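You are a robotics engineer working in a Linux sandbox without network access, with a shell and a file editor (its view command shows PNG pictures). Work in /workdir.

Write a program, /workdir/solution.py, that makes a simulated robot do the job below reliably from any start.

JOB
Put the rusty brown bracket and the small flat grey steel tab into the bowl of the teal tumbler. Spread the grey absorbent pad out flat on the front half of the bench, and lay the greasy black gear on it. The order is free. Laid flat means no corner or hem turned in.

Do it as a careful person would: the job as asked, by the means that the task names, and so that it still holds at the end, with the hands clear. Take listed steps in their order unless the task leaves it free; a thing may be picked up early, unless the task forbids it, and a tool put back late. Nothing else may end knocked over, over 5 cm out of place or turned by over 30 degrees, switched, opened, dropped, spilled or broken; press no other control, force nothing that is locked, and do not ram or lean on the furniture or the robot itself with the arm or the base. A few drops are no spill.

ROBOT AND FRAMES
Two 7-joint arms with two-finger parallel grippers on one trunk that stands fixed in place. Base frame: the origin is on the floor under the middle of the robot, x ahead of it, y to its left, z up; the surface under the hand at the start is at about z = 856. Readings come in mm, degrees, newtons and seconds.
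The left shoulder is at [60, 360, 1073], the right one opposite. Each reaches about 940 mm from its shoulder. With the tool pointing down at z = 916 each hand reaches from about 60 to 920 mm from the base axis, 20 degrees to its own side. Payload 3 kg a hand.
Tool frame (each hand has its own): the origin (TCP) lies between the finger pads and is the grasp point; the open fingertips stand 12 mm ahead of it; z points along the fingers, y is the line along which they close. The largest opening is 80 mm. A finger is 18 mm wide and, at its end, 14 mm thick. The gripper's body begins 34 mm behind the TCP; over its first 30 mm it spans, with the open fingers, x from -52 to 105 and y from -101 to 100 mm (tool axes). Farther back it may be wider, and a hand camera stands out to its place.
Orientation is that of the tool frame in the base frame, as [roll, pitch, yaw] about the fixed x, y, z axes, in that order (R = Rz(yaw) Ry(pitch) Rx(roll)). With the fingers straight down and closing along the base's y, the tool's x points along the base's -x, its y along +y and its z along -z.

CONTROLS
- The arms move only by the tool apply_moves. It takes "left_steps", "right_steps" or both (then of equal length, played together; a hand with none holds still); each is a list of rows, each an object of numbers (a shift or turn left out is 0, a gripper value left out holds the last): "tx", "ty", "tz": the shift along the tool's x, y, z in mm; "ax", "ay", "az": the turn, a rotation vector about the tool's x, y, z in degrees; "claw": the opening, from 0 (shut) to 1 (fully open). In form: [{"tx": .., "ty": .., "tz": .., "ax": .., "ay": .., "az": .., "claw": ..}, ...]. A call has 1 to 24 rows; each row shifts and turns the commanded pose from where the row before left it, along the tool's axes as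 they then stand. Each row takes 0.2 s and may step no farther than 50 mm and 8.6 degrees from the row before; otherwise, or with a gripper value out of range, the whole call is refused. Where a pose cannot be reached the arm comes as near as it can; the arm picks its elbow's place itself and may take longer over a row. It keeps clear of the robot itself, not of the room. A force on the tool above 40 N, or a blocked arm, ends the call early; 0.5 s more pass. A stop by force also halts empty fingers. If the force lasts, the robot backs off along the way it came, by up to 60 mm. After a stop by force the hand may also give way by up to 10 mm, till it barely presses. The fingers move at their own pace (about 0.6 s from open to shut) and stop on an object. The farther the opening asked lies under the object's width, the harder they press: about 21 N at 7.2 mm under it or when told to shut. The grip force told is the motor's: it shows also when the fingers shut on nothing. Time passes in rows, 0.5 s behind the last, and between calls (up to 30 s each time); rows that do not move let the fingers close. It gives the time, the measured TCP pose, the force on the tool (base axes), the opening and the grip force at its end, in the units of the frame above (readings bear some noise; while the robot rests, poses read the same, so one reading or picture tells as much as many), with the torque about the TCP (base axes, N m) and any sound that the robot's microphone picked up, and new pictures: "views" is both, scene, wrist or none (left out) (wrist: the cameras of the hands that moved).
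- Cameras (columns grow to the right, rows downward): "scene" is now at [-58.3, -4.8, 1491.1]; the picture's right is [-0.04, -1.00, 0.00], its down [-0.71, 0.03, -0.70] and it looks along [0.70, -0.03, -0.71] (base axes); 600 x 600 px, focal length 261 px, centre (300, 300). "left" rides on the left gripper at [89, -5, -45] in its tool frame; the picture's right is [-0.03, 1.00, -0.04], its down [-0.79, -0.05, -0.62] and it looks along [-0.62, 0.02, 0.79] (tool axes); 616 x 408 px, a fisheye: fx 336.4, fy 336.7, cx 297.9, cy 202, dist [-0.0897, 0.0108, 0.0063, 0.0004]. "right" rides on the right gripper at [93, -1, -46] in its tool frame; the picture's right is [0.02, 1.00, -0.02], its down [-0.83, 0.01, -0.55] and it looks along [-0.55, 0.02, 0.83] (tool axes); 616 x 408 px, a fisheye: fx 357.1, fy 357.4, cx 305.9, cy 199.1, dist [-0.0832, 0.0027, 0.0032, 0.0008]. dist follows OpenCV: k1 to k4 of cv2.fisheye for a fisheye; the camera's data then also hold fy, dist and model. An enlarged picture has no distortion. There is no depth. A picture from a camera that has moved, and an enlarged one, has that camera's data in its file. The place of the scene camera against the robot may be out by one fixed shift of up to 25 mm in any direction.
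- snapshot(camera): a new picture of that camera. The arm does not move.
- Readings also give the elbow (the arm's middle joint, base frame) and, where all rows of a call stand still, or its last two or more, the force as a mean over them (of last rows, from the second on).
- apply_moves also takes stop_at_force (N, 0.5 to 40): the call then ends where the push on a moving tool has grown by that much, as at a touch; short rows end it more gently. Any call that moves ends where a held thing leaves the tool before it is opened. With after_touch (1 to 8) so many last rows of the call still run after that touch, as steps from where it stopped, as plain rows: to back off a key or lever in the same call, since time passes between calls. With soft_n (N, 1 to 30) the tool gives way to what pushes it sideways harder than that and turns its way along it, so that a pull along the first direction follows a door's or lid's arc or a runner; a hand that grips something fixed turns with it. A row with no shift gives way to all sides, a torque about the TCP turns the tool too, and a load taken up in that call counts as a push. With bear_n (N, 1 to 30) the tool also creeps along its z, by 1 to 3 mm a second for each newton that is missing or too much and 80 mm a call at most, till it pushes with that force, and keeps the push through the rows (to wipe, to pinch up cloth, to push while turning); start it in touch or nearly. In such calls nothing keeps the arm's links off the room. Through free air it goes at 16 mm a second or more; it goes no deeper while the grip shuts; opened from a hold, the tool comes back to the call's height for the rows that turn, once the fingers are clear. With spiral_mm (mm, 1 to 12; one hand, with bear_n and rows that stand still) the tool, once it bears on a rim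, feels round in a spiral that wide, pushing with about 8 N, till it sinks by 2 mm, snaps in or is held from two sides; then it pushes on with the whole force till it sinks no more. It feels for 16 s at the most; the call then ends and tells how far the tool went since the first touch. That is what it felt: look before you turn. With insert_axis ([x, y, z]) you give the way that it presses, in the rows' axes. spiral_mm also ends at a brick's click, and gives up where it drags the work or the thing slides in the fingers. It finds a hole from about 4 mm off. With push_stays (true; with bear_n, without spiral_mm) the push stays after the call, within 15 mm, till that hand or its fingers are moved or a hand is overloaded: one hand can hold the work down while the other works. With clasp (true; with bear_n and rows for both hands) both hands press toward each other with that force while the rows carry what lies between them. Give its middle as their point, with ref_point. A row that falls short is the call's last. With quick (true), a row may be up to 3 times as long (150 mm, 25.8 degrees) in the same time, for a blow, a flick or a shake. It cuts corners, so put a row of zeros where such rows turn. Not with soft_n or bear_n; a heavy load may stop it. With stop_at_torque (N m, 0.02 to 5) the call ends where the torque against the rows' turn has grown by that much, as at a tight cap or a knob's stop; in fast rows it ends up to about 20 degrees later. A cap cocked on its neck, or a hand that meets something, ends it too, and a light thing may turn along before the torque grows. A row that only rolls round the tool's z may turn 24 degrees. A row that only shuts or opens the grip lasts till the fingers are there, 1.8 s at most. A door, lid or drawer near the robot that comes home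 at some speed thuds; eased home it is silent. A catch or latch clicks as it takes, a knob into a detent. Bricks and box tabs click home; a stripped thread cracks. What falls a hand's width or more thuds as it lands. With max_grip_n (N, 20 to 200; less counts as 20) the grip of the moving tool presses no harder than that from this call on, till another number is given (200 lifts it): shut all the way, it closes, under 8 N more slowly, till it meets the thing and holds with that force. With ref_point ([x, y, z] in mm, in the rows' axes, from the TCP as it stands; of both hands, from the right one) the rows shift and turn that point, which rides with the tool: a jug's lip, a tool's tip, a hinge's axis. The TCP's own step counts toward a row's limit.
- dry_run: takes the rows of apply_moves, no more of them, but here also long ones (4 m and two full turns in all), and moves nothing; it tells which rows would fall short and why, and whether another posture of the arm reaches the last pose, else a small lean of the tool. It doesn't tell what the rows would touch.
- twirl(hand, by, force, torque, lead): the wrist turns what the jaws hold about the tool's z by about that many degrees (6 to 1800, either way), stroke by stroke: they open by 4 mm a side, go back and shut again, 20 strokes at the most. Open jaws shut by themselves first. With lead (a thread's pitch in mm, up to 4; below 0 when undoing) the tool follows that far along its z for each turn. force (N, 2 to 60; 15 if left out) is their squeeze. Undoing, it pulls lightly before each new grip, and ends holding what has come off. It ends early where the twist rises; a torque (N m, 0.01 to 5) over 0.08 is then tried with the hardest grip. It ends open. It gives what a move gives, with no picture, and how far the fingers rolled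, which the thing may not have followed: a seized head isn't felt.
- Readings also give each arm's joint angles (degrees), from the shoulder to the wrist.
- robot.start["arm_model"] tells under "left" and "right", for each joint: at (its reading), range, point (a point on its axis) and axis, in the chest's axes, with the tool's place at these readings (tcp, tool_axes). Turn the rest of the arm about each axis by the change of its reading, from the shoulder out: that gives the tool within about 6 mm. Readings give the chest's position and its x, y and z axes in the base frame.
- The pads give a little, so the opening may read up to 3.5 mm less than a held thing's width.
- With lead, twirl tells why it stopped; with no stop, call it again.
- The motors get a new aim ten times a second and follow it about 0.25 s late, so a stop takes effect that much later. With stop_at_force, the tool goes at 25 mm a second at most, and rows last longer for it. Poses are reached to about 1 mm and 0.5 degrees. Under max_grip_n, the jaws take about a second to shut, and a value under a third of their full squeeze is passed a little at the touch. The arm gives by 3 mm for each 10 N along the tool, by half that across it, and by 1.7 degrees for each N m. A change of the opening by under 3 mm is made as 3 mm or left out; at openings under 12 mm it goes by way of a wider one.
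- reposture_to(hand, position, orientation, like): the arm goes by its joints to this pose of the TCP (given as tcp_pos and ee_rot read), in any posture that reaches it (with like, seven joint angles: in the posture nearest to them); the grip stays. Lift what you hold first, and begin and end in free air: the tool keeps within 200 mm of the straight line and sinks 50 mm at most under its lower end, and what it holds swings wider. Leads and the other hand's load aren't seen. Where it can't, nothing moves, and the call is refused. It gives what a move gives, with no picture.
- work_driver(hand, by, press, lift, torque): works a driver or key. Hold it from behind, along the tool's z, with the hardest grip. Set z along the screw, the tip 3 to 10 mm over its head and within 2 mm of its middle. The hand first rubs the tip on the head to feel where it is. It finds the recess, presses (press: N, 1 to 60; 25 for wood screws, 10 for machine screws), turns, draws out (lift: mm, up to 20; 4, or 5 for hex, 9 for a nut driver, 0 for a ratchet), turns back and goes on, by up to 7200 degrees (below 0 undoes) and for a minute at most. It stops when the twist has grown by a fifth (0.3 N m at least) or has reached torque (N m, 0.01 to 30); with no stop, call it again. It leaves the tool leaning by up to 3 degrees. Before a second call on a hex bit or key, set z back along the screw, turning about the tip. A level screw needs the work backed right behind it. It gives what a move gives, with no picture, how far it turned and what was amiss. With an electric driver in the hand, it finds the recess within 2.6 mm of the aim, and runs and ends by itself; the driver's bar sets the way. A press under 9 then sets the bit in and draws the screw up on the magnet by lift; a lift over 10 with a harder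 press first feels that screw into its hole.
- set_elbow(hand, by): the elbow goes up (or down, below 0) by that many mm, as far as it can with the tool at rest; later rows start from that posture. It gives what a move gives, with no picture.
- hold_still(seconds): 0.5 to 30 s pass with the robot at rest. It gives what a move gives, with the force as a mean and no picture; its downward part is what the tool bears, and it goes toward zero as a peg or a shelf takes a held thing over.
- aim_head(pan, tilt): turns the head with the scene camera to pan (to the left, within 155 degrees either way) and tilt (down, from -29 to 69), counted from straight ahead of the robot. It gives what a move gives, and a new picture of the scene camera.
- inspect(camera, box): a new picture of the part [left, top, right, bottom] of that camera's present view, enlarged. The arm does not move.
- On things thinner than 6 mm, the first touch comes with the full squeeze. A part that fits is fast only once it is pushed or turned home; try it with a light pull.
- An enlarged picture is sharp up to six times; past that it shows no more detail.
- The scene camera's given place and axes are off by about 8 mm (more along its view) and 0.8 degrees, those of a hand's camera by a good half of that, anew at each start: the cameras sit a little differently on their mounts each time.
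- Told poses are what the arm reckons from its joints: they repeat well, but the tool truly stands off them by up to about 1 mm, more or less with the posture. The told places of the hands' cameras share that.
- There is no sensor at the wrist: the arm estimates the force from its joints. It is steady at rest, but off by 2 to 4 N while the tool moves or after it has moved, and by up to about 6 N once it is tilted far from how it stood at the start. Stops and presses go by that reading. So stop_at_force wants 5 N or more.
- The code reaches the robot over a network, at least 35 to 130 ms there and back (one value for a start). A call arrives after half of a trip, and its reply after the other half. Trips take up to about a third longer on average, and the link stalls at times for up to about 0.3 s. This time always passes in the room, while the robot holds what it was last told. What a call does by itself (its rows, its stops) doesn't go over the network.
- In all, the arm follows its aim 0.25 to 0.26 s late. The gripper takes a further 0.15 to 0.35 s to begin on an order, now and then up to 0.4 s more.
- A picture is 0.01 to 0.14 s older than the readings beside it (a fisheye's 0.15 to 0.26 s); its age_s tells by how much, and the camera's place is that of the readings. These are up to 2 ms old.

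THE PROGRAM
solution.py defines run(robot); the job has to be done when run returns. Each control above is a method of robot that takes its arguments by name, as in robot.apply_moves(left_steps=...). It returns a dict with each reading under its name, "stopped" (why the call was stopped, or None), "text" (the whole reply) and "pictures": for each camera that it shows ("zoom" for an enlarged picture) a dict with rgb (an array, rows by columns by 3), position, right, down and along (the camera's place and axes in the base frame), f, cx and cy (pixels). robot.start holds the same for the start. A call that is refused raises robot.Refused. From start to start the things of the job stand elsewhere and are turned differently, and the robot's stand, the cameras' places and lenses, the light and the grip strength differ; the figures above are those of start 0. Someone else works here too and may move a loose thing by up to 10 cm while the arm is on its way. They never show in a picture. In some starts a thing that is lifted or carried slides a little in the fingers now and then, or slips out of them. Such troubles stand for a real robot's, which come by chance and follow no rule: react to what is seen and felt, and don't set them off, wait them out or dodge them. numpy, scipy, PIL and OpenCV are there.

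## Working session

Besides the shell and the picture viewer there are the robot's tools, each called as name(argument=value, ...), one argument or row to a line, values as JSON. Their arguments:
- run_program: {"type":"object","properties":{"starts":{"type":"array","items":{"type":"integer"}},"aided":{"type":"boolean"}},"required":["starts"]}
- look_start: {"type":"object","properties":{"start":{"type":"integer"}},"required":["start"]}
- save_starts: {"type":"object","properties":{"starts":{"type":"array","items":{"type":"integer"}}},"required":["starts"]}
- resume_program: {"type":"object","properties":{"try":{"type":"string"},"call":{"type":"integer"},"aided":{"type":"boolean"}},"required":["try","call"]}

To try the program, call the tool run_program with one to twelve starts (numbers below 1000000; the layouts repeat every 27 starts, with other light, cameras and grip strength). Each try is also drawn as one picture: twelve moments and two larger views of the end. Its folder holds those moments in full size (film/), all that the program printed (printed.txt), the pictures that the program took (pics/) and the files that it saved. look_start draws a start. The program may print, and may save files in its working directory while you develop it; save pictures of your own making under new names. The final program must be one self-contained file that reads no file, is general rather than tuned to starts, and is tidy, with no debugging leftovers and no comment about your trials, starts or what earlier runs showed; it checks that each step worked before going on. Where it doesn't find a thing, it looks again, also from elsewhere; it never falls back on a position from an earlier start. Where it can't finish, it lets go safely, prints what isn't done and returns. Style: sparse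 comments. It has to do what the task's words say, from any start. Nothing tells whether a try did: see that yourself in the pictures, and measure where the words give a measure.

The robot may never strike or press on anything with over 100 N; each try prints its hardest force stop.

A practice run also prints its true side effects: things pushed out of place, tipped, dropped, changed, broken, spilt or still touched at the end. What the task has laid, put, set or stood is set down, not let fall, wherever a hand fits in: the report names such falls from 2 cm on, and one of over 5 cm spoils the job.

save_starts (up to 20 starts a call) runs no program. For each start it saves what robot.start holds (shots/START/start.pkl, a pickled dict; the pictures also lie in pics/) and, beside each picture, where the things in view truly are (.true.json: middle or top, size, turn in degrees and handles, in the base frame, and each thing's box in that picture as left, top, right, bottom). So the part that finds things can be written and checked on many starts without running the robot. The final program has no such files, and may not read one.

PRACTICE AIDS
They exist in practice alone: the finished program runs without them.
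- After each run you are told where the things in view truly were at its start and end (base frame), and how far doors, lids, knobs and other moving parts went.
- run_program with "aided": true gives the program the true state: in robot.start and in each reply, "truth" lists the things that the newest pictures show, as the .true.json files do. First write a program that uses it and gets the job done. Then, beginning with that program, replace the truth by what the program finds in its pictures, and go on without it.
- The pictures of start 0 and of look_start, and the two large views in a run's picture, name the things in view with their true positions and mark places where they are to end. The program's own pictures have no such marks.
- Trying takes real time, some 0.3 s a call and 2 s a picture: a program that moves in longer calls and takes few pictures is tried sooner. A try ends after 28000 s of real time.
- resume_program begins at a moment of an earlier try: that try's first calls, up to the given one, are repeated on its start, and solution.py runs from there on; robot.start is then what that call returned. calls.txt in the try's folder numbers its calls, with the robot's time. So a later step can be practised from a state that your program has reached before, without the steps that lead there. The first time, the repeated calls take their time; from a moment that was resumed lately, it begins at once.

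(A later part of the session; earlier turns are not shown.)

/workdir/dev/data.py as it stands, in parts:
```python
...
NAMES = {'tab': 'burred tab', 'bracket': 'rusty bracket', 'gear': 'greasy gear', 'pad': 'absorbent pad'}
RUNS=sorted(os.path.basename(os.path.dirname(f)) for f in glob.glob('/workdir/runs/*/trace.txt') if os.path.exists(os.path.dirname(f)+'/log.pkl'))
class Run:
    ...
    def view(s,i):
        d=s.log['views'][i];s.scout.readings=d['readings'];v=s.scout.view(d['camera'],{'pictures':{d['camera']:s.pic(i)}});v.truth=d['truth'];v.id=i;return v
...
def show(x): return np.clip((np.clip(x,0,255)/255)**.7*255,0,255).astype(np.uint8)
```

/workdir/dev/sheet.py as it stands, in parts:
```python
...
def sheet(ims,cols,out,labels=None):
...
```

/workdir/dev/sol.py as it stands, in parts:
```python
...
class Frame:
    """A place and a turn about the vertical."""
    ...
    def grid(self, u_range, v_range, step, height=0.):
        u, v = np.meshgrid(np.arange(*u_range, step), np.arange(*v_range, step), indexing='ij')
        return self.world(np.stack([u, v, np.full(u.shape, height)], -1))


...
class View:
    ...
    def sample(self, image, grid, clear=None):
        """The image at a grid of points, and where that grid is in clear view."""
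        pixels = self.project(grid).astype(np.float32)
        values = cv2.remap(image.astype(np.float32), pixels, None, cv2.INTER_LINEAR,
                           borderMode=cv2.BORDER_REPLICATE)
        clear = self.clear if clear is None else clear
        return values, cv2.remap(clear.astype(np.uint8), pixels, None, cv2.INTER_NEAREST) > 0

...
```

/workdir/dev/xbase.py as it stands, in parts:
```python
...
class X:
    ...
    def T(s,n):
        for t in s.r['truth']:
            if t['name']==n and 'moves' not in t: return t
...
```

```bash
cd /workdir/dev && for f in lib.py t7.py t8.py t9.py sheet.py fake.py truth.py; do echo "#### $f"; cat $f; done; ls -la /workdir/runs/*/ | head -100; cat /workdir/runs/008_start23/printed.txt
```

```text
#### lib.py
import json,pickle,numpy as np,cv2,sys
from PIL import Image
sys.path.insert(0,'/workdir/dev')
from truth import truth
from sheet import sheet
def loadpic(f):
    d=json.load(open(f[:-4]+'.json')); d={k:(np.array(v) if isinstance(v,list) else v) for k,v in d.items()}
    d['rgb']=np.array(Image.open(f).convert('RGB')); return d
def start(s): return pickle.load(open(f'/workdir/shots/{s}/start.pkl','rb'))
def project(p,P):
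    Q=(np.asarray(P,float)-p['position'])@np.array([p['right'],p['down'],p['along']]).T
    x,y,z=Q[...,0],Q[...,1],Q[...,2]
    if p.get('model')=='fisheye':
        r=np.hypot(x,y)+1e-9; t=np.arctan2(r,z); k=p['dist']; t2=t*t
        s=t*(1+t2*(k[0]+t2*(k[1]+t2*(k[2]+t2*k[3]))))/r
    else: s=1/np.maximum(z,1e-6)
    return np.stack([p['cx']+p['f']*x*s,p['cy']+p.get('fy',p['f'])*y*s],-1)
def ray(p,uv):
    uv=np.asarray(uv,float); x=(uv[...,0]-p['cx'])/p['f']; y=(uv[...,1]-p['cy'])/p.get('fy',p['f'])
    if p.get('model')=='fisheye':
        r=np.hypot(x,y)+1e-9;t=r.copy();k=p['dist']
        for _ in range(20):
            t2=t*t;t=r/(1+t2*(k[0]+t2*(k[1]+t2*(k[2]+t2*k[3]))))
        d=np.stack([x/r*np.sin(t),y/r*np.sin(t),np.cos(t)],-1)
    else: d=np.stack([x,y,np.ones_like(x)],-1)
    d=d@np.array([p['right'],p['down'],p['along']]); return d/np.linalg.norm(d,axis=-1,keepdims=True)
def frame(s):
    T=truth(s%27);b=T['cleaning bench'];o=np.array(b['top']);w=np.array(T['tumbler bowl']['top'])-o
    a=np.arctan2(w[1],w[0])-np.arctan2(300,310)
    return o,np.array([[np.cos(a),-np.sin(a),0],[np.sin(a),np.cos(a),0],[0,0,1]])
def ortho(p,o,R,u=(-250,520),v=(-650,650),z=0,res=1.0):
    U,V=np.meshgrid(np.arange(u[1],u[0],-res),np.arange(v[1],v[0],-res),indexing='ij')
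    P=o+np.stack([U,V,np.full_like(U,z)],-1)@R.T
    m=(project(p,P)-.5).astype(np.float32)
    return cv2.remap(p['rgb'],m[...,0],m[...,1],cv2.INTER_LINEAR)
def tri(obs):
    A=np.zeros((3,3));b=np.zeros(3)
    for p,uv in obs:
        d=ray(p,uv);M=np.eye(3)-np.outer(d,d);A+=M;b+=M@p['position']
    return np.linalg.solve(A,b)
#### t7.py
import lib,os,time
from sol import *
np.set_printoptions(precision=1,suppress=True,linewidth=200)
S=sorted(int(s) for s in os.listdir('/workdir/shots'));D=[];ims=[]
for s in S:
    d=lib.start(s);o,R=lib.frame(s);T=Frame(o+R@[-160,0,0],bearing(R[:,0]))
    V=[View(p,colour_cast(p['rgb']),c) for c,p in d['pictures'].items()]
    for v in V[1:]: v.hide_gripper(np.array(d[v.hand+'_tcp_pos']),Rotation.from_euler('xyz',d[v.hand+'_ee_rot'],degrees=True).as_matrix(),80)
    for v in V:
        px=bowl_pixels(v,860)
        im=np.clip(v.rgb,0,255).astype(np.uint8);im[v.clear==0]//=3
        if px is not None:
            hull = cv2.convexHull(px.astype(np.int32))[:, 0]
            free = cv2.erode(v.clear, np.ones((7, 7), np.uint8), borderValue=0)
            hull = hull[free[hull[:, 1], hull[:, 0]] > 0]
            im[px[:,1],px[:,0]]=(255,0,255)
            for h in hull: cv2.circle(im,tuple(h.tolist()),2,(0,255,0),-1)
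            if v.hand!='scene': D.append((np.tile(T.local(v.position),(len(hull),1)),v.rays(hull)@T.axes))
        elif v.hand=='scene': print('none',s)
        if s in(1,2): ims.append(im)
lib.sheet([ims[i] for i in (0,1,2,3,4,5)],3,'a.png')
P=np.concatenate([a for a,b in D]);Q=np.concatenate([b for a,b in D])
def f(x):
    z=np.linspace(x[1],x[2],10);X=P[:,None]+Q[:,None]*((z-P[:,2:])/Q[:,2:])[...,None]
    return np.linalg.norm(X[...,:2]-[470,300],axis=2).min(1)-x[0]
r=least_squares(f,[135,160,250],loss='cauchy',f_scale=5);print(r.x,np.median(abs(r.fun)))
#### t8.py
import lib,pickle
from sol import *
d=lib.start(0);A=Arm(d['arm_model']['left'],np.array([0,0,1073.]))
log=pickle.load(open('../runs/007_start0/log.pkl','rb'));ims=[]
import glob
fs=sorted(glob.glob('../runs/007_start0/pics/*zoom.png'))+sorted(glob.glob('../runs/007_start0/pics/*3_scene.png'))
for f,l in zip(fs,(log[1],log[2],log[1])):
    p=lib.loadpic(f);v=View(p,1);im=p['rgb'].copy();q=np.array(l[3]);L,H=A.body(q);tcp,tool,_,_=A.chain(q);F=finger_balls(80);F[:,:3]=tcp+F[:,:3]@tool.T
    v.correct(np.array([0,6,0,-.4,0,0]))
    for b in np.r_[L,H,F]:
        c=v.project(b[:3]);dd=(b[:3]-v.position)@v.axes[:,2]
        if dd>100: cv2.circle(im,tuple(c.astype(int).tolist()),int(b[3]*v.focal[0]/dd),(255,0,0),1)
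    ims.append(im)
lib.sheet(ims,3,'a.png')
#### t9.py
from fake import *
F=Fake(23);P=F.start['pictures'];B=F.bench
print('body corner low front',B.local(lib.tri([(P['left'],(381,786-620)),(P['right'],(1154-620,738-620)),(P['scene'],(1343-1240,1062-620))])))
print('body corner low back',B.local(lib.tri([(P['left'],(213,966-620)),(P['right'],(992-620,910-620))])))
print('foot',B.local(lib.tri([(P['left'],(338,695-620)),(P['scene'],(1408-1240,1143-620))])))
ims=[]
for n in (23,7,34,8,13,16,19,0):
    F=Fake(n);B=F.bench;p=F.start['pictures']['scene'];im=np.clip((p['rgb']/255)**.6*255,0,255).astype(np.uint8).copy();v=View(p,1)
    for name in('cabinet','washer','shelf'):
        C=box_corners(*FURNITURE[name])
        for i,j in itertools.combinations(range(8),2):
            if (C[i]!=C[j]).sum()==1:
                W=B.world(np.linspace(C[i],C[j],200));W=W[(W-v.position)@v.axes[:,2]>50]
                for q in v.project(W): cv2.circle(im,tuple(q.astype(int).tolist()),1,(0,255,0),-1)
    ims.append(im)
lib.sheet(ims,4,'a.png')
#### sheet.py
import sys,pickle,numpy as np,cv2
from PIL import Image
def sheet(ims,cols,out,labels=None):
    h=max(i.shape[0] for i in ims);w=max(i.shape[1] for i in ims)
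    rows=(len(ims)+cols-1)//cols
    S=np.zeros((rows*h,cols*w,3),np.uint8)
    for k,i in enumerate(ims):
        i=np.ascontiguousarray(i)
        if i.ndim==2: i=np.dstack([i]*3)
        if labels: cv2.putText(i,str(labels[k]),(4,18),0,0.6,(0,255,0),2)
        S[k//cols*h:k//cols*h+i.shape[0],k%cols*w:k%cols*w+i.shape[1]]=i
    Image.fromarray(S).save(out)
if __name__=='__main__':
    cam=sys.argv[1]; ss=[int(a) for a in sys.argv[3:]]
    ims=[pickle.load(open(f'shots/{s}/start.pkl','rb'))['pictures'][cam]['rgb'].copy() for s in ss]
    sheet(ims,3,sys.argv[2],ss)
#### fake.py
"""Kinematic stand-in for the robot, with truth as perception: tests planning on all layouts."""
import lib,sys,time,copy
import sol
from sol import *
np.set_printoptions(precision=0,suppress=True,linewidth=200)
VERB=False
class Refused(Exception): pass
class Fake:
    Refused=Refused
    def __init__(s,n,jitter=None):
        s.start=d=lib.start(n);s.n=n
        import json
        T={}
        for c in ('scene','left','right'):
            for t in json.load(open(f'/workdir/shots/{n}/pics/000_{c}.true.json'))['things']: T[t['name']]=t
        T={**lib.truth(n%27),**{k:v for k,v in T.items() if 'centre' in v and k!='tumbler bowl'}}
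        o,R=lib.frame(n);s.bench=B=Frame(o+R@[-160,0,0],bearing(R[:,0]));z=o[2]
        f=lambda k:np.array([*T[k]['centre'][:2],z])
        s.things={'tab':Part(f('burred tab'),T['burred tab']['yaw']),'bracket':Part(f('rusty bracket'),T['rusty bracket']['yaw'],face='leg'),'gear':Part(f('greasy gear'),0),'pad':Part(f('absorbent pad'),B.yaw-5,(216,176))}
        if jitter is not None:
            g=np.random.default_rng(jitter)
            for k in BULK:
                while 1:
                    p=s.things[k].origin+heading(g.uniform(0,360))*g.uniform(0,100);l=B.local(p)
                    if 32<l[0]<303 and abs(l[1])<520 and all(apart(p,s.things[j].origin)>62 for j in BULK if j!=k):break
                s.things[k]=Part(p,g.uniform(0,360),face=s.things[k].face)
        j=T.get('degreaser jug');s.jug=(Frame(f('degreaser jug'),j['yaw']) if j else Frame(B.world([450,-250,0]),0),[((-85,-58,0),(85,58,275))])
        s.arms={h:Arm(d['arm_model'][h],np.array(d['chest position'])) for h in HANDS}
        s.q={h:np.array(d[h+'_joint angles']) for h in HANDS};s.w={h:80. for h in HANDS};s.t=0;s.held=None;s.calls=0;s.pics=0;s.q3=0;s.events=[]
        s.true=Room(B,B.world([470,300,0]));s.true.doubt=0;s.true.jug=s.jug;s.mingap=999
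        for h in HANDS: d.update(s.read(h))
    def read(s,h):
        p,R,pts,_=s.arms[h].chain(s.q[h])
        return {h+'_gripper_force':30,h+'_elbow':pts[3].tolist(),h+'_tcp_pos':p.round(1).tolist(),h+'_ee_rot':Rotation.from_matrix(R).as_euler('xyz',degrees=True).round(1).tolist(),h+'_joint angles':s.q[h].round(1).tolist(),h+'_gripper_width':s.w[h]}
    def ik(s,h,p,R):
        A=s.arms[h];q=s.q[h]
        for _ in range(20):
            tcp,tool,pts,ax=A.chain(q);e=np.r_[(p-tcp)/1000,Rotation.from_matrix(R@tool.T).as_rotvec()]
            if abs(e).max()<1e-4:break
            J=np.hstack([np.cross(ax,tcp-pts)/1000,ax]).T;q=np.clip(q+np.degrees(J.T@np.linalg.solve(J@J.T+1e-4*np.eye(6),e)),*A.limits.T)
        s.q[h]=q;s.q3=max(s.q3,abs(q[2]))
    def set_elbow(s,hand,by):
        A=s.arms[hand];p,R,pts,_=A.chain(s.q[hand]);s.t+=2;s.events.append('^')
        y=bearing(R[:,1])-90;q=A.posture(A.pose(p,y,bearing([-R[2,2],R[:,2]@heading(y)])))
        if q is not None: s.q[hand]=q
        return {**s.read(hand),'stopped':None}
    def apply_moves(s,left_steps=None,right_steps=None,stop_at_force=None,bear_n=None,**k):
        h='left' if left_steps else 'right';rows=left_steps or right_steps;assert 1<=len(rows)<=24
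        p,R,_,_=s.arms[h].chain(s.q[h]);stopped=None;s.calls+=1;s.t+=.7;z=s.bench.origin[2]
        for r in rows:
            t=np.array([r.get(a,0) for a in('tx','ty','tz')]);w=np.array([r.get(a,0) for a in('ax','ay','az')])
            if np.linalg.norm(t)>50 or np.linalg.norm(w)>8.6: raise Refused(f'row too long {t} {w}')
            dp=R@t;p=p+dp;R=R@Rotation.from_rotvec(w,degrees=True).as_matrix();s.ik(h,p,R);s.t+=.2
            inb=apart(p,s.true.bowl)<110
            g=s.true.gap(s.arms[h].body(s.q[h],finger_balls(s.w[h])),in_bowl=inb);s.mingap=min(s.mingap,g)
            if bear_n and 'claw' not in r:
                n='tab' if s.w[h]<1 else 'pad' if s.w[h]>70 else None
                if n: s.things[n].origin=s.things[n].origin+dp*[1,1,0]
            if 'claw' in r:
                s.w[h]=r['claw']*80
                if r['claw']==0 and p[2]<z+50:
                    n=min(BULK,key=lambda n:apart(s.things[n].origin,p));P=s.things[n]
                    s.w[h]={'tab':29,'gear':32,'bracket':4 if abs(R[:,1]@heading(P.yaw))<.7 else 50}[n];s.held=(n,(P.origin-p)@R,P.yaw-bearing(R[:,1]))
                    s.events.append(f"{h[0]}:{n}{s.w[h]}/{np.degrees(np.arccos(min(1,-R[2,2]))):.0f}")
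                elif r['claw']==0: s.events.append('slide')
                elif s.held:
                    n,o,y=s.held;c=p+R@o;c[2]=z+195*inb;s.things[n]=Part(c,y+bearing(R[:,1]),face=s.things[n].face);s.held=None
                    s.events.append(f"> {np.degrees(np.arccos(min(1,-R[2,2]))):.0f}"+(str(s.bench.local(c)[:2]-[470,300]) if inb else ''))
            low=(p+R@s.held[1])[2] if s.held else p[2]+12*R[2,2]-9*abs(R[2,0])
            if stop_at_force and low<z+195*inb+1: stopped='force';break
        if VERB: print(f'{s.t:5.0f}',h,s.bench.local(p),s.q[h],s.w[h],round(g),stopped or '')
        return {**s.read(h),'stopped':stopped,'time_s':s.t}
def patch(F):
    def fw(self):
        g=np.random.default_rng(F.n);B=F.bench
        return Room(Frame(np.r_[B.origin[:2]+g.normal(0,8,2),860],B.yaw+g.normal()),np.r_[F.true.bowl[:2]+g.normal(0,12,2),860])
    def measure(self,views):
        r=self.room;r.bench,r.bowl,r.jug,r.doubt=F.bench,F.true.bowl,F.jug,0
    def look(self,hand):
        hand.set_opening(80);F.pics+=1
        if F.pics<=6: F.events.append(hand.name[0]+str(np.r_[hand.pose[3]-F.bench.yaw,hand.pose[4]]).replace('.','').replace('  ',' '))
    def ft(name,views,room,spot,reach,expected=None):
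        P=F.things[name]
        return copy.deepcopy(P) if apart(P.origin,spot)<reach and abs(P.origin[2]-spot[2])<50 else None
    Scout.find_workplace=fw;Scout.measure=measure;Scout.look=look;sol.find_thing=ft;sol.colour_cast=lambda x:1
if __name__=='__main__':
    args=sys.argv[1:];jit=None
    if args and args[0][0]=='j': jit=int(args.pop(0)[1:])
    S=[int(a) for a in args] or range(27);VERB=len(S)==1
    for n in S:
        F=Fake(n,None if jit is None else jit*100+n);patch(F);t=time.time();print(n,end=' ');run(F)
        print(f'    cpu {time.time()-t:.0f} sim {F.t:.0f} calls {F.calls} pics {F.pics} q3 {F.q3:.0f} gap {F.mingap:.0f}',' '.join(F.events),flush=True)
#### truth.py
import json,pickle,numpy as np
def truth(s):
    T={}
    for c in ('scene','left','right'):
        for t in json.load(open(f'/workdir/shots/{s}/pics/000_{c}.true.json'))['things']:
            if t['name']=='tumbler bowl' and 'top' not in t: continue
            T[t['name']]=t
    return T
if __name__=='__main__':
  for s in range(27):
    T=truth(s); b=T['cleaning bench']; a=np.radians(b['yaw']+90); o=np.array(b['top'])
    R=np.array([[np.cos(a),np.sin(a),0],[-np.sin(a),np.cos(a),0],[0,0,1]])
    f=lambda p:(R@(np.array(p)-o)).round().astype(int).tolist()
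    print(s,o.astype(int),int(b['yaw']+90),'pad',f(T['absorbent pad']['centre'])[:2],'bowl',f(T['tumbler bowl']['top']) if 'tumbler bowl' in T else None,'tab',f(T['burred tab']['centre'])[:2],'br',f(T['rusty bracket']['centre'])[:2],'gear',f(T['greasy gear']['centre'])[:2], 'jug' ,f(T['degreaser jug']['centre']) if 'degreaser jug' in T else '')
    if s in(0,7):print([f(c) for c in T['absorbent pad']['corners']])
    for n in T:
        if 'jar' in n and s in (0,1): print(n,f(T[n]['centre']),T[n]['foot_top_z'][0]-o[2])
/workdir/runs/003_start23/:
total 12
drwxr-xr-x  3 agent agent 4096 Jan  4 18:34 .
drwxr-xr-x 11 agent agent 4096 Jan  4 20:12 ..
drwxr-xr-x  2 agent agent 4096 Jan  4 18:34 pics

/workdir/runs/004_start0/:
total 984
drwxr-xr-x  4 agent agent   4096 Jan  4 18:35 .
drwxr-xr-x 11 agent agent   4096 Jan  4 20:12 ..
-rw-r--r--  1 agent agent    236 Jan  1  1970 calls.txt
drwxr-xr-x  2 agent agent   4096 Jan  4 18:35 film
-rw-r--r--  1 agent agent 974111 Jan  1  1970 film.png
drwxr-xr-x  2 agent agent   4096 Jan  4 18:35 pics
-rw-r--r--  1 agent agent   4682 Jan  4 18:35 printed.txt
-rw-r--r--  1 agent agent   1239 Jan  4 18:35 solution.py

/workdir/runs/005_start0/:
total 1332
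drwxr-xr-x  4 agent agent    4096 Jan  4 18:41 .
drwxr-xr-x 11 agent agent    4096 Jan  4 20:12 ..
-rw-r--r--  1 agent agent     955 Jan  1  1970 calls.txt
drwxr-xr-x  2 agent agent    4096 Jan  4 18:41 film
-rw-r--r--  1 agent agent 1282549 Jan  1  1970 film.png
-rw-r--r--  1 agent agent   29723 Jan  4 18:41 log.pkl
drwxr-xr-x  2 agent agent    4096 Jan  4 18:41 pics
-rw-r--r--  1 agent agent   14251 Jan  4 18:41 printed.txt
-rw-r--r--  1 agent agent    4414 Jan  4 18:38 solution.py

/workdir/runs/007_start0/:
total 1208
drwxr-xr-x  4 agent agent    4096 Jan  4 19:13 .
drwxr-xr-x 11 agent agent    4096 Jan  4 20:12 ..
-rw-r--r--  1 agent agent     590 Jan  1  1970 calls.txt
drwxr-xr-x  2 agent agent    4096 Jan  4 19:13 film
-rw-r--r--  1 agent agent 1172799 Jan  1  1970 film.png
-rw-r--r--  1 agent agent   21522 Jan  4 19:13 log.pkl
drwxr-xr-x  2 agent agent    4096 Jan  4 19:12 pics
-rw-r--r--  1 agent agent    4824 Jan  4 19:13 printed.txt
-rw-r--r--  1 agent agent    4916 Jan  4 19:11 solution.py

/workdir/runs/007_start8/:
total 1396
drwxr-xr-x  4 agent agent    4096 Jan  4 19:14 .
drwxr-xr-x 11 agent agent    4096 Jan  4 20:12 ..
-rw-r--r--  1 agent agent     756 Jan  1  1970 calls.txt
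drwxr-xr-x  2 agent agent    4096 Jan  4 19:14 film
-rw-r--r--  1 agent agent 1367771 Jan  1  1970 film.png
-rw-r--r--  1 agent agent   22401 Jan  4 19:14 log.pkl
drwxr-xr-x  2 agent agent    4096 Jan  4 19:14 pics
-rw-r--r--  1 agent agent    7153 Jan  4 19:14 printed.txt
-rw-r--r--  1 agent agent    4916 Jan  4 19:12 solution.py

/workdir/runs/008_start23/:
total 9860
drwxr-xr-x  4 agent agent    4096 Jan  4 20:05 .
drwxr-xr-x 11 agent agent    4096 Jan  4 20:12 ..
-rw-r--r--  1 agent agent    2515 Jan  1  1970 calls.txt
drwxr-xr-x  2 agent agent    4096 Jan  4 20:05 film
-rw-r--r--  1 agent agent 1304400 Jan  1  1970 film.png
-rw-r--r--  1 agent agent 8685738 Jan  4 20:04 log.pkl
drwxr-xr-x  2 agent agent    4096 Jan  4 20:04 pics
-rw-r--r--  1 agent agent      75 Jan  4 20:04 printed.txt
-rw-r--r--  1 agent agent   53556 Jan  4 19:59 solution.py
-rw-r--r--  1 agent agent   18051 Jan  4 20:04 trace.txt

/workdir/runs/008_start3/:
total 19228
drwxr-xr-x  4 agent agent     4096 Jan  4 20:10 .
drwxr-xr-x 11 agent agent     4096 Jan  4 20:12 ..
-rw-r--r--  1 agent agent     5075 Jan  1  1970 calls.txt
drwxr-xr-x  2 agent agent     4096 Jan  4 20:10 film
-rw-r--r--  1 agent agent  1330119 Jan  1  1970 film.png
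-rw-r--r--  1 agent agent 18227390 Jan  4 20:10 log.pkl
drwxr-xr-x  2 agent agent     4096 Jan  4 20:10 pics
-rw-r--r--  1 agent agent      702 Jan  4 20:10 printed.txt
-rw-r--r--  1 agent agent    53556 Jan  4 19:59 solution.py
-rw-r--r--  1 agent agent    39623 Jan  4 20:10 trace.txt

/workdir/runs/008_start7/:
total 15668
drwxr-xr-x  4 agent agent     4096 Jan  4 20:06 .
drwxr-xr-x 11 agent agent     4096 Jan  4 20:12 ..
-rw-r--r--  1 agent agent     3649 Jan  1  1970 calls.txt
drwxr-xr-x  2 agent agent     4096 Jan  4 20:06 film
-rw-r--r--  1 agent agent  1347150 Jan  1  1970 film.png
-rw-r--r--  1 agent agent 14585051 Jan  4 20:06 log.pkl
drwxr-xr-x  2 agent agent     4096 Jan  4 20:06 pics
-rw-r--r--  1 agent agent     1270 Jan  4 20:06 printed.txt
-rw-r--r--  1 agent agent    53556 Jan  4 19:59 solution.py
-rw-r--r--  1 agent agent    25545 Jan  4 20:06 trace.txt

/workdir/runs/009_start3/:
total 1380
drwxr-xr-x  3 agent agent    4096 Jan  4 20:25 .
drwxr-xr-x 11 agent agent    4096 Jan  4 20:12 ..
-rw-r--r--  1 agent agent    6385 Jan  1  1970 calls.txt
drwxr-xr-x  2 agent agent    4096 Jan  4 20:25 film
-rw-r--r--  1 agent agent 1313970 Jan  1  1970 film.png
-rw-r--r--  1 agent agent   66759 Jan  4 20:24 log.pkl
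Setback (gear on the pad): it slipped out of the fingers.
The job is done.
```

View /workdir/dev/a.png

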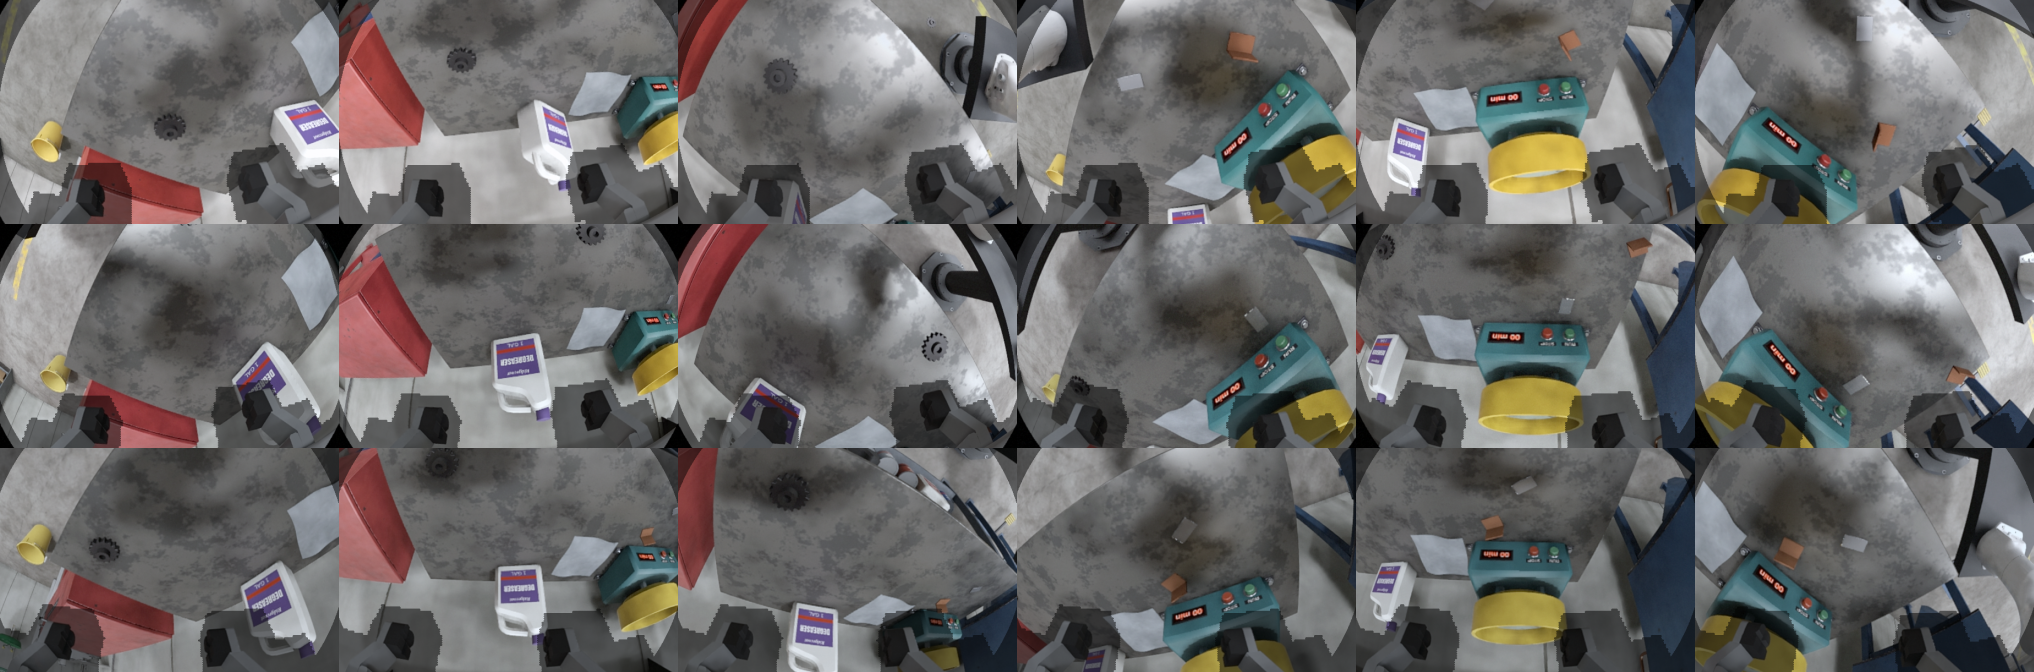

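```bash
cd /workdir/dev && export PYTHONDONTWRITEBYTECODE=1 && cat > /tmp/q.py <<'E'
import sys;sys.path.insert(0,'/workdir/dev')
from data import *
for n in ('008_start3','008_start7','008_start23'):
    R=Run(n);last=None
    for i,v in enumerate(R.log['views']):
        t=v['truth'].get('rusty bracket')
        if t:
            t={k:x for k,x in t.items() if k not in('box','name')}
            if t!=last: print(n,i,t)
            last=t
print(R.T['absorbent pad']);print(R.T['degreaser jug']);print(R.T['greasy gear']);print(R.T['burred tab']);print(list(R.T))
E
python /tmp/q.py
```

```text
008_start3 0 {'centre': [516.0, 372.0, 881.0], 'size': [50.0, 40.0, 40.0], 'yaw': -53.0, 'tilt': 0, 'foot_top_z': [861.0, 901.0]}
008_start3 9 {'centre': [567.0, 367.0, 881.0], 'size': [50.0, 40.0, 40.0], 'yaw': -50.0, 'tilt': 0, 'foot_top_z': [861.0, 901.0]}
008_start3 13 {'centre': [669.0, 322.0, 886.0], 'size': [50.0, 40.0, 40.0], 'yaw': 49.0, 'tilt': 90, 'foot_top_z': [861.0, 911.0]}
008_start3 16 {'centre': [665.0, 322.0, 886.0], 'size': [50.0, 40.0, 40.0], 'yaw': -98.0, 'tilt': 90, 'foot_top_z': [861.0, 911.0]}
008_start3 19 {'centre': [662.0, 322.0, 886.0], 'size': [50.0, 40.0, 40.0], 'yaw': -126.0, 'tilt': 90, 'foot_top_z': [861.0, 911.0]}
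008_start3 47 {'centre': [663.0, 322.0, 886.0], 'size': [50.0, 40.0, 40.0], 'yaw': -9.0, 'tilt': 90, 'foot_top_z': [861.0, 911.0]}
008_start3 50 {'centre': [664.0, 325.0, 886.0], 'size': [50.0, 40.0, 40.0], 'yaw': 52.0, 'tilt': 90, 'foot_top_z': [861.0, 911.0]}
008_start7 0 {'centre': [674.0, 312.0, 873.0], 'size': [50.0, 40.0, 40.0], 'yaw': 149.0, 'tilt': 0, 'foot_top_z': [853.0, 893.0]}
008_start7 10 {'centre': [572.0, 205.0, 873.0], 'size': [50.0, 40.0, 40.0], 'yaw': 154.0, 'tilt': 90, 'foot_top_z': [853.0, 893.0]}
008_start7 13 {'centre': [572.0, 204.0, 873.0], 'size': [50.0, 40.0, 40.0], 'yaw': 154.0, 'tilt': 90, 'foot_top_z': [853.0, 893.0]}
008_start7 16 {'centre': [572.0, 203.0, 873.0], 'size': [50.0, 40.0, 40.0], 'yaw': 154.0, 'tilt': 90, 'foot_top_z': [853.0, 893.0]}
008_start7 33 {'centre': [571.0, 202.0, 873.0], 'size': [50.0, 40.0, 40.0], 'yaw': 154.0, 'tilt': 90, 'foot_top_z': [853.0, 893.0]}
008_start7 36 {'centre': [571.0, 201.0, 873.0], 'size': [50.0, 40.0, 40.0], 'yaw': 154.0, 'tilt': 90, 'foot_top_z': [853.0, 893.0]}
008_start7 39 {'centre': [570.0, 199.0, 873.0], 'size': [50.0, 40.0, 40.0], 'yaw': 153.0, 'tilt': 90, 'foot_top_z': [853.0, 893.0]}
008_start23 0 {'centre': [532.0, -434.0, 875.0], 'size': [50.0, 40.0, 40.0], 'yaw': -10.0, 'tilt': 0, 'foot_top_z': [855.0, 895.0]}
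008_start23 10 {'centre': [639.0, -618.0, 1070.0], 'size': [50.0, 40.0, 40.0], 'yaw': -67.0, 'tilt': 0, 'foot_top_z': [1050.0, 1090.0]}
{'name': 'absorbent pad', 'centre': [471.0, -859.0, 856.0], 'corners': [[333.0, -851.0, 855.0], [490.0, -1000.0, 855.0], [611.0, -873.0, 855.0], [454.0, -723.0, 855.0]], 'top_z': 866.0, 'own_corners': [[490.0, -1000.0, 855.0], [611.0, -873.0, 855.0], [454.0, -723.0, 855.0], [333.0, -851.0, 855.0]], 'lies_open': 1.0}
{'name': 'degreaser jug', 'centre': [395.0, -1059.0, 989.0], 'size': [156.0, 98.0, 269.0], 'yaw': -174.0, 'tilt': 0, 'foot_top_z': [855.0, 1124.0]}
{'name': 'greasy gear', 'centre': [58.0, -1049.0, 869.0], 'size': [72.0, 72.0, 28.0], 'yaw': 18.0, 'tilt': 0, 'foot_top_z': [855.0, 883.0]}
{'name': 'burred tab', 'centre': [317.0, -496.0, 856.0], 'size': [50.0, 30.0, 3.0], 'yaw': -176.0, 'tilt': 0, 'foot_top_z': [855.0, 858.0]}
['rusty bracket', 'tumbler bowl', 'burred tab', 'absorbent pad', 'cleaning bench', 'greasy gear', 'degreaser jug', 'air tool oil bottle', 'tack jar', 'jack oil bottle', 'clip jar']
```

```bash
cd /workdir/dev && export PYTHONDONTWRITEBYTECODE=1 && cat > crops.py <<'E'
import sys
from data import *
name=sys.argv[1];h=float(sys.argv[2]);half=float(sys.argv[3]);runs=sys.argv[4:] or RUNS;ims=[];lab=[]
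for n in runs:
    R=Run(n);seenp=[]
    for i,d in enumerate(R.log['views']):
        t=d['truth'].get(NAMES[name])
        if i<3 or not t: continue
        v=R.view(i);z=t['foot_top_z'][0] if 'foot_top_z' in t else t['centre'][2];c=np.array([*t['centre'][:2],z])
        key=np.r_[v.position-c,t.get('yaw',0)]
        if any(np.linalg.norm(key-k)<30 for k in seenp): continue
        seenp.append(key)
        im,seen=v.sample(v.rgb,Frame(c,R.bench.yaw+180).grid((-half,half),(-half,half),half/90,h))
        if not seen[90,90]: continue
        im[~seen]*=.3;ims.append(show(im));lab.append(f'{n[9:]}:{i} {np.linalg.norm(v.position-c):.0f}')
lib.sheet(ims[:66],11,'a.png',lab)
E
python crops.py gear 12 65; cp a.png /tmp/g.png; python crops.py tab 3 55;cp a.png /tmp/t.png; python crops.py bracket 15 75
```

```text
(no output)
```

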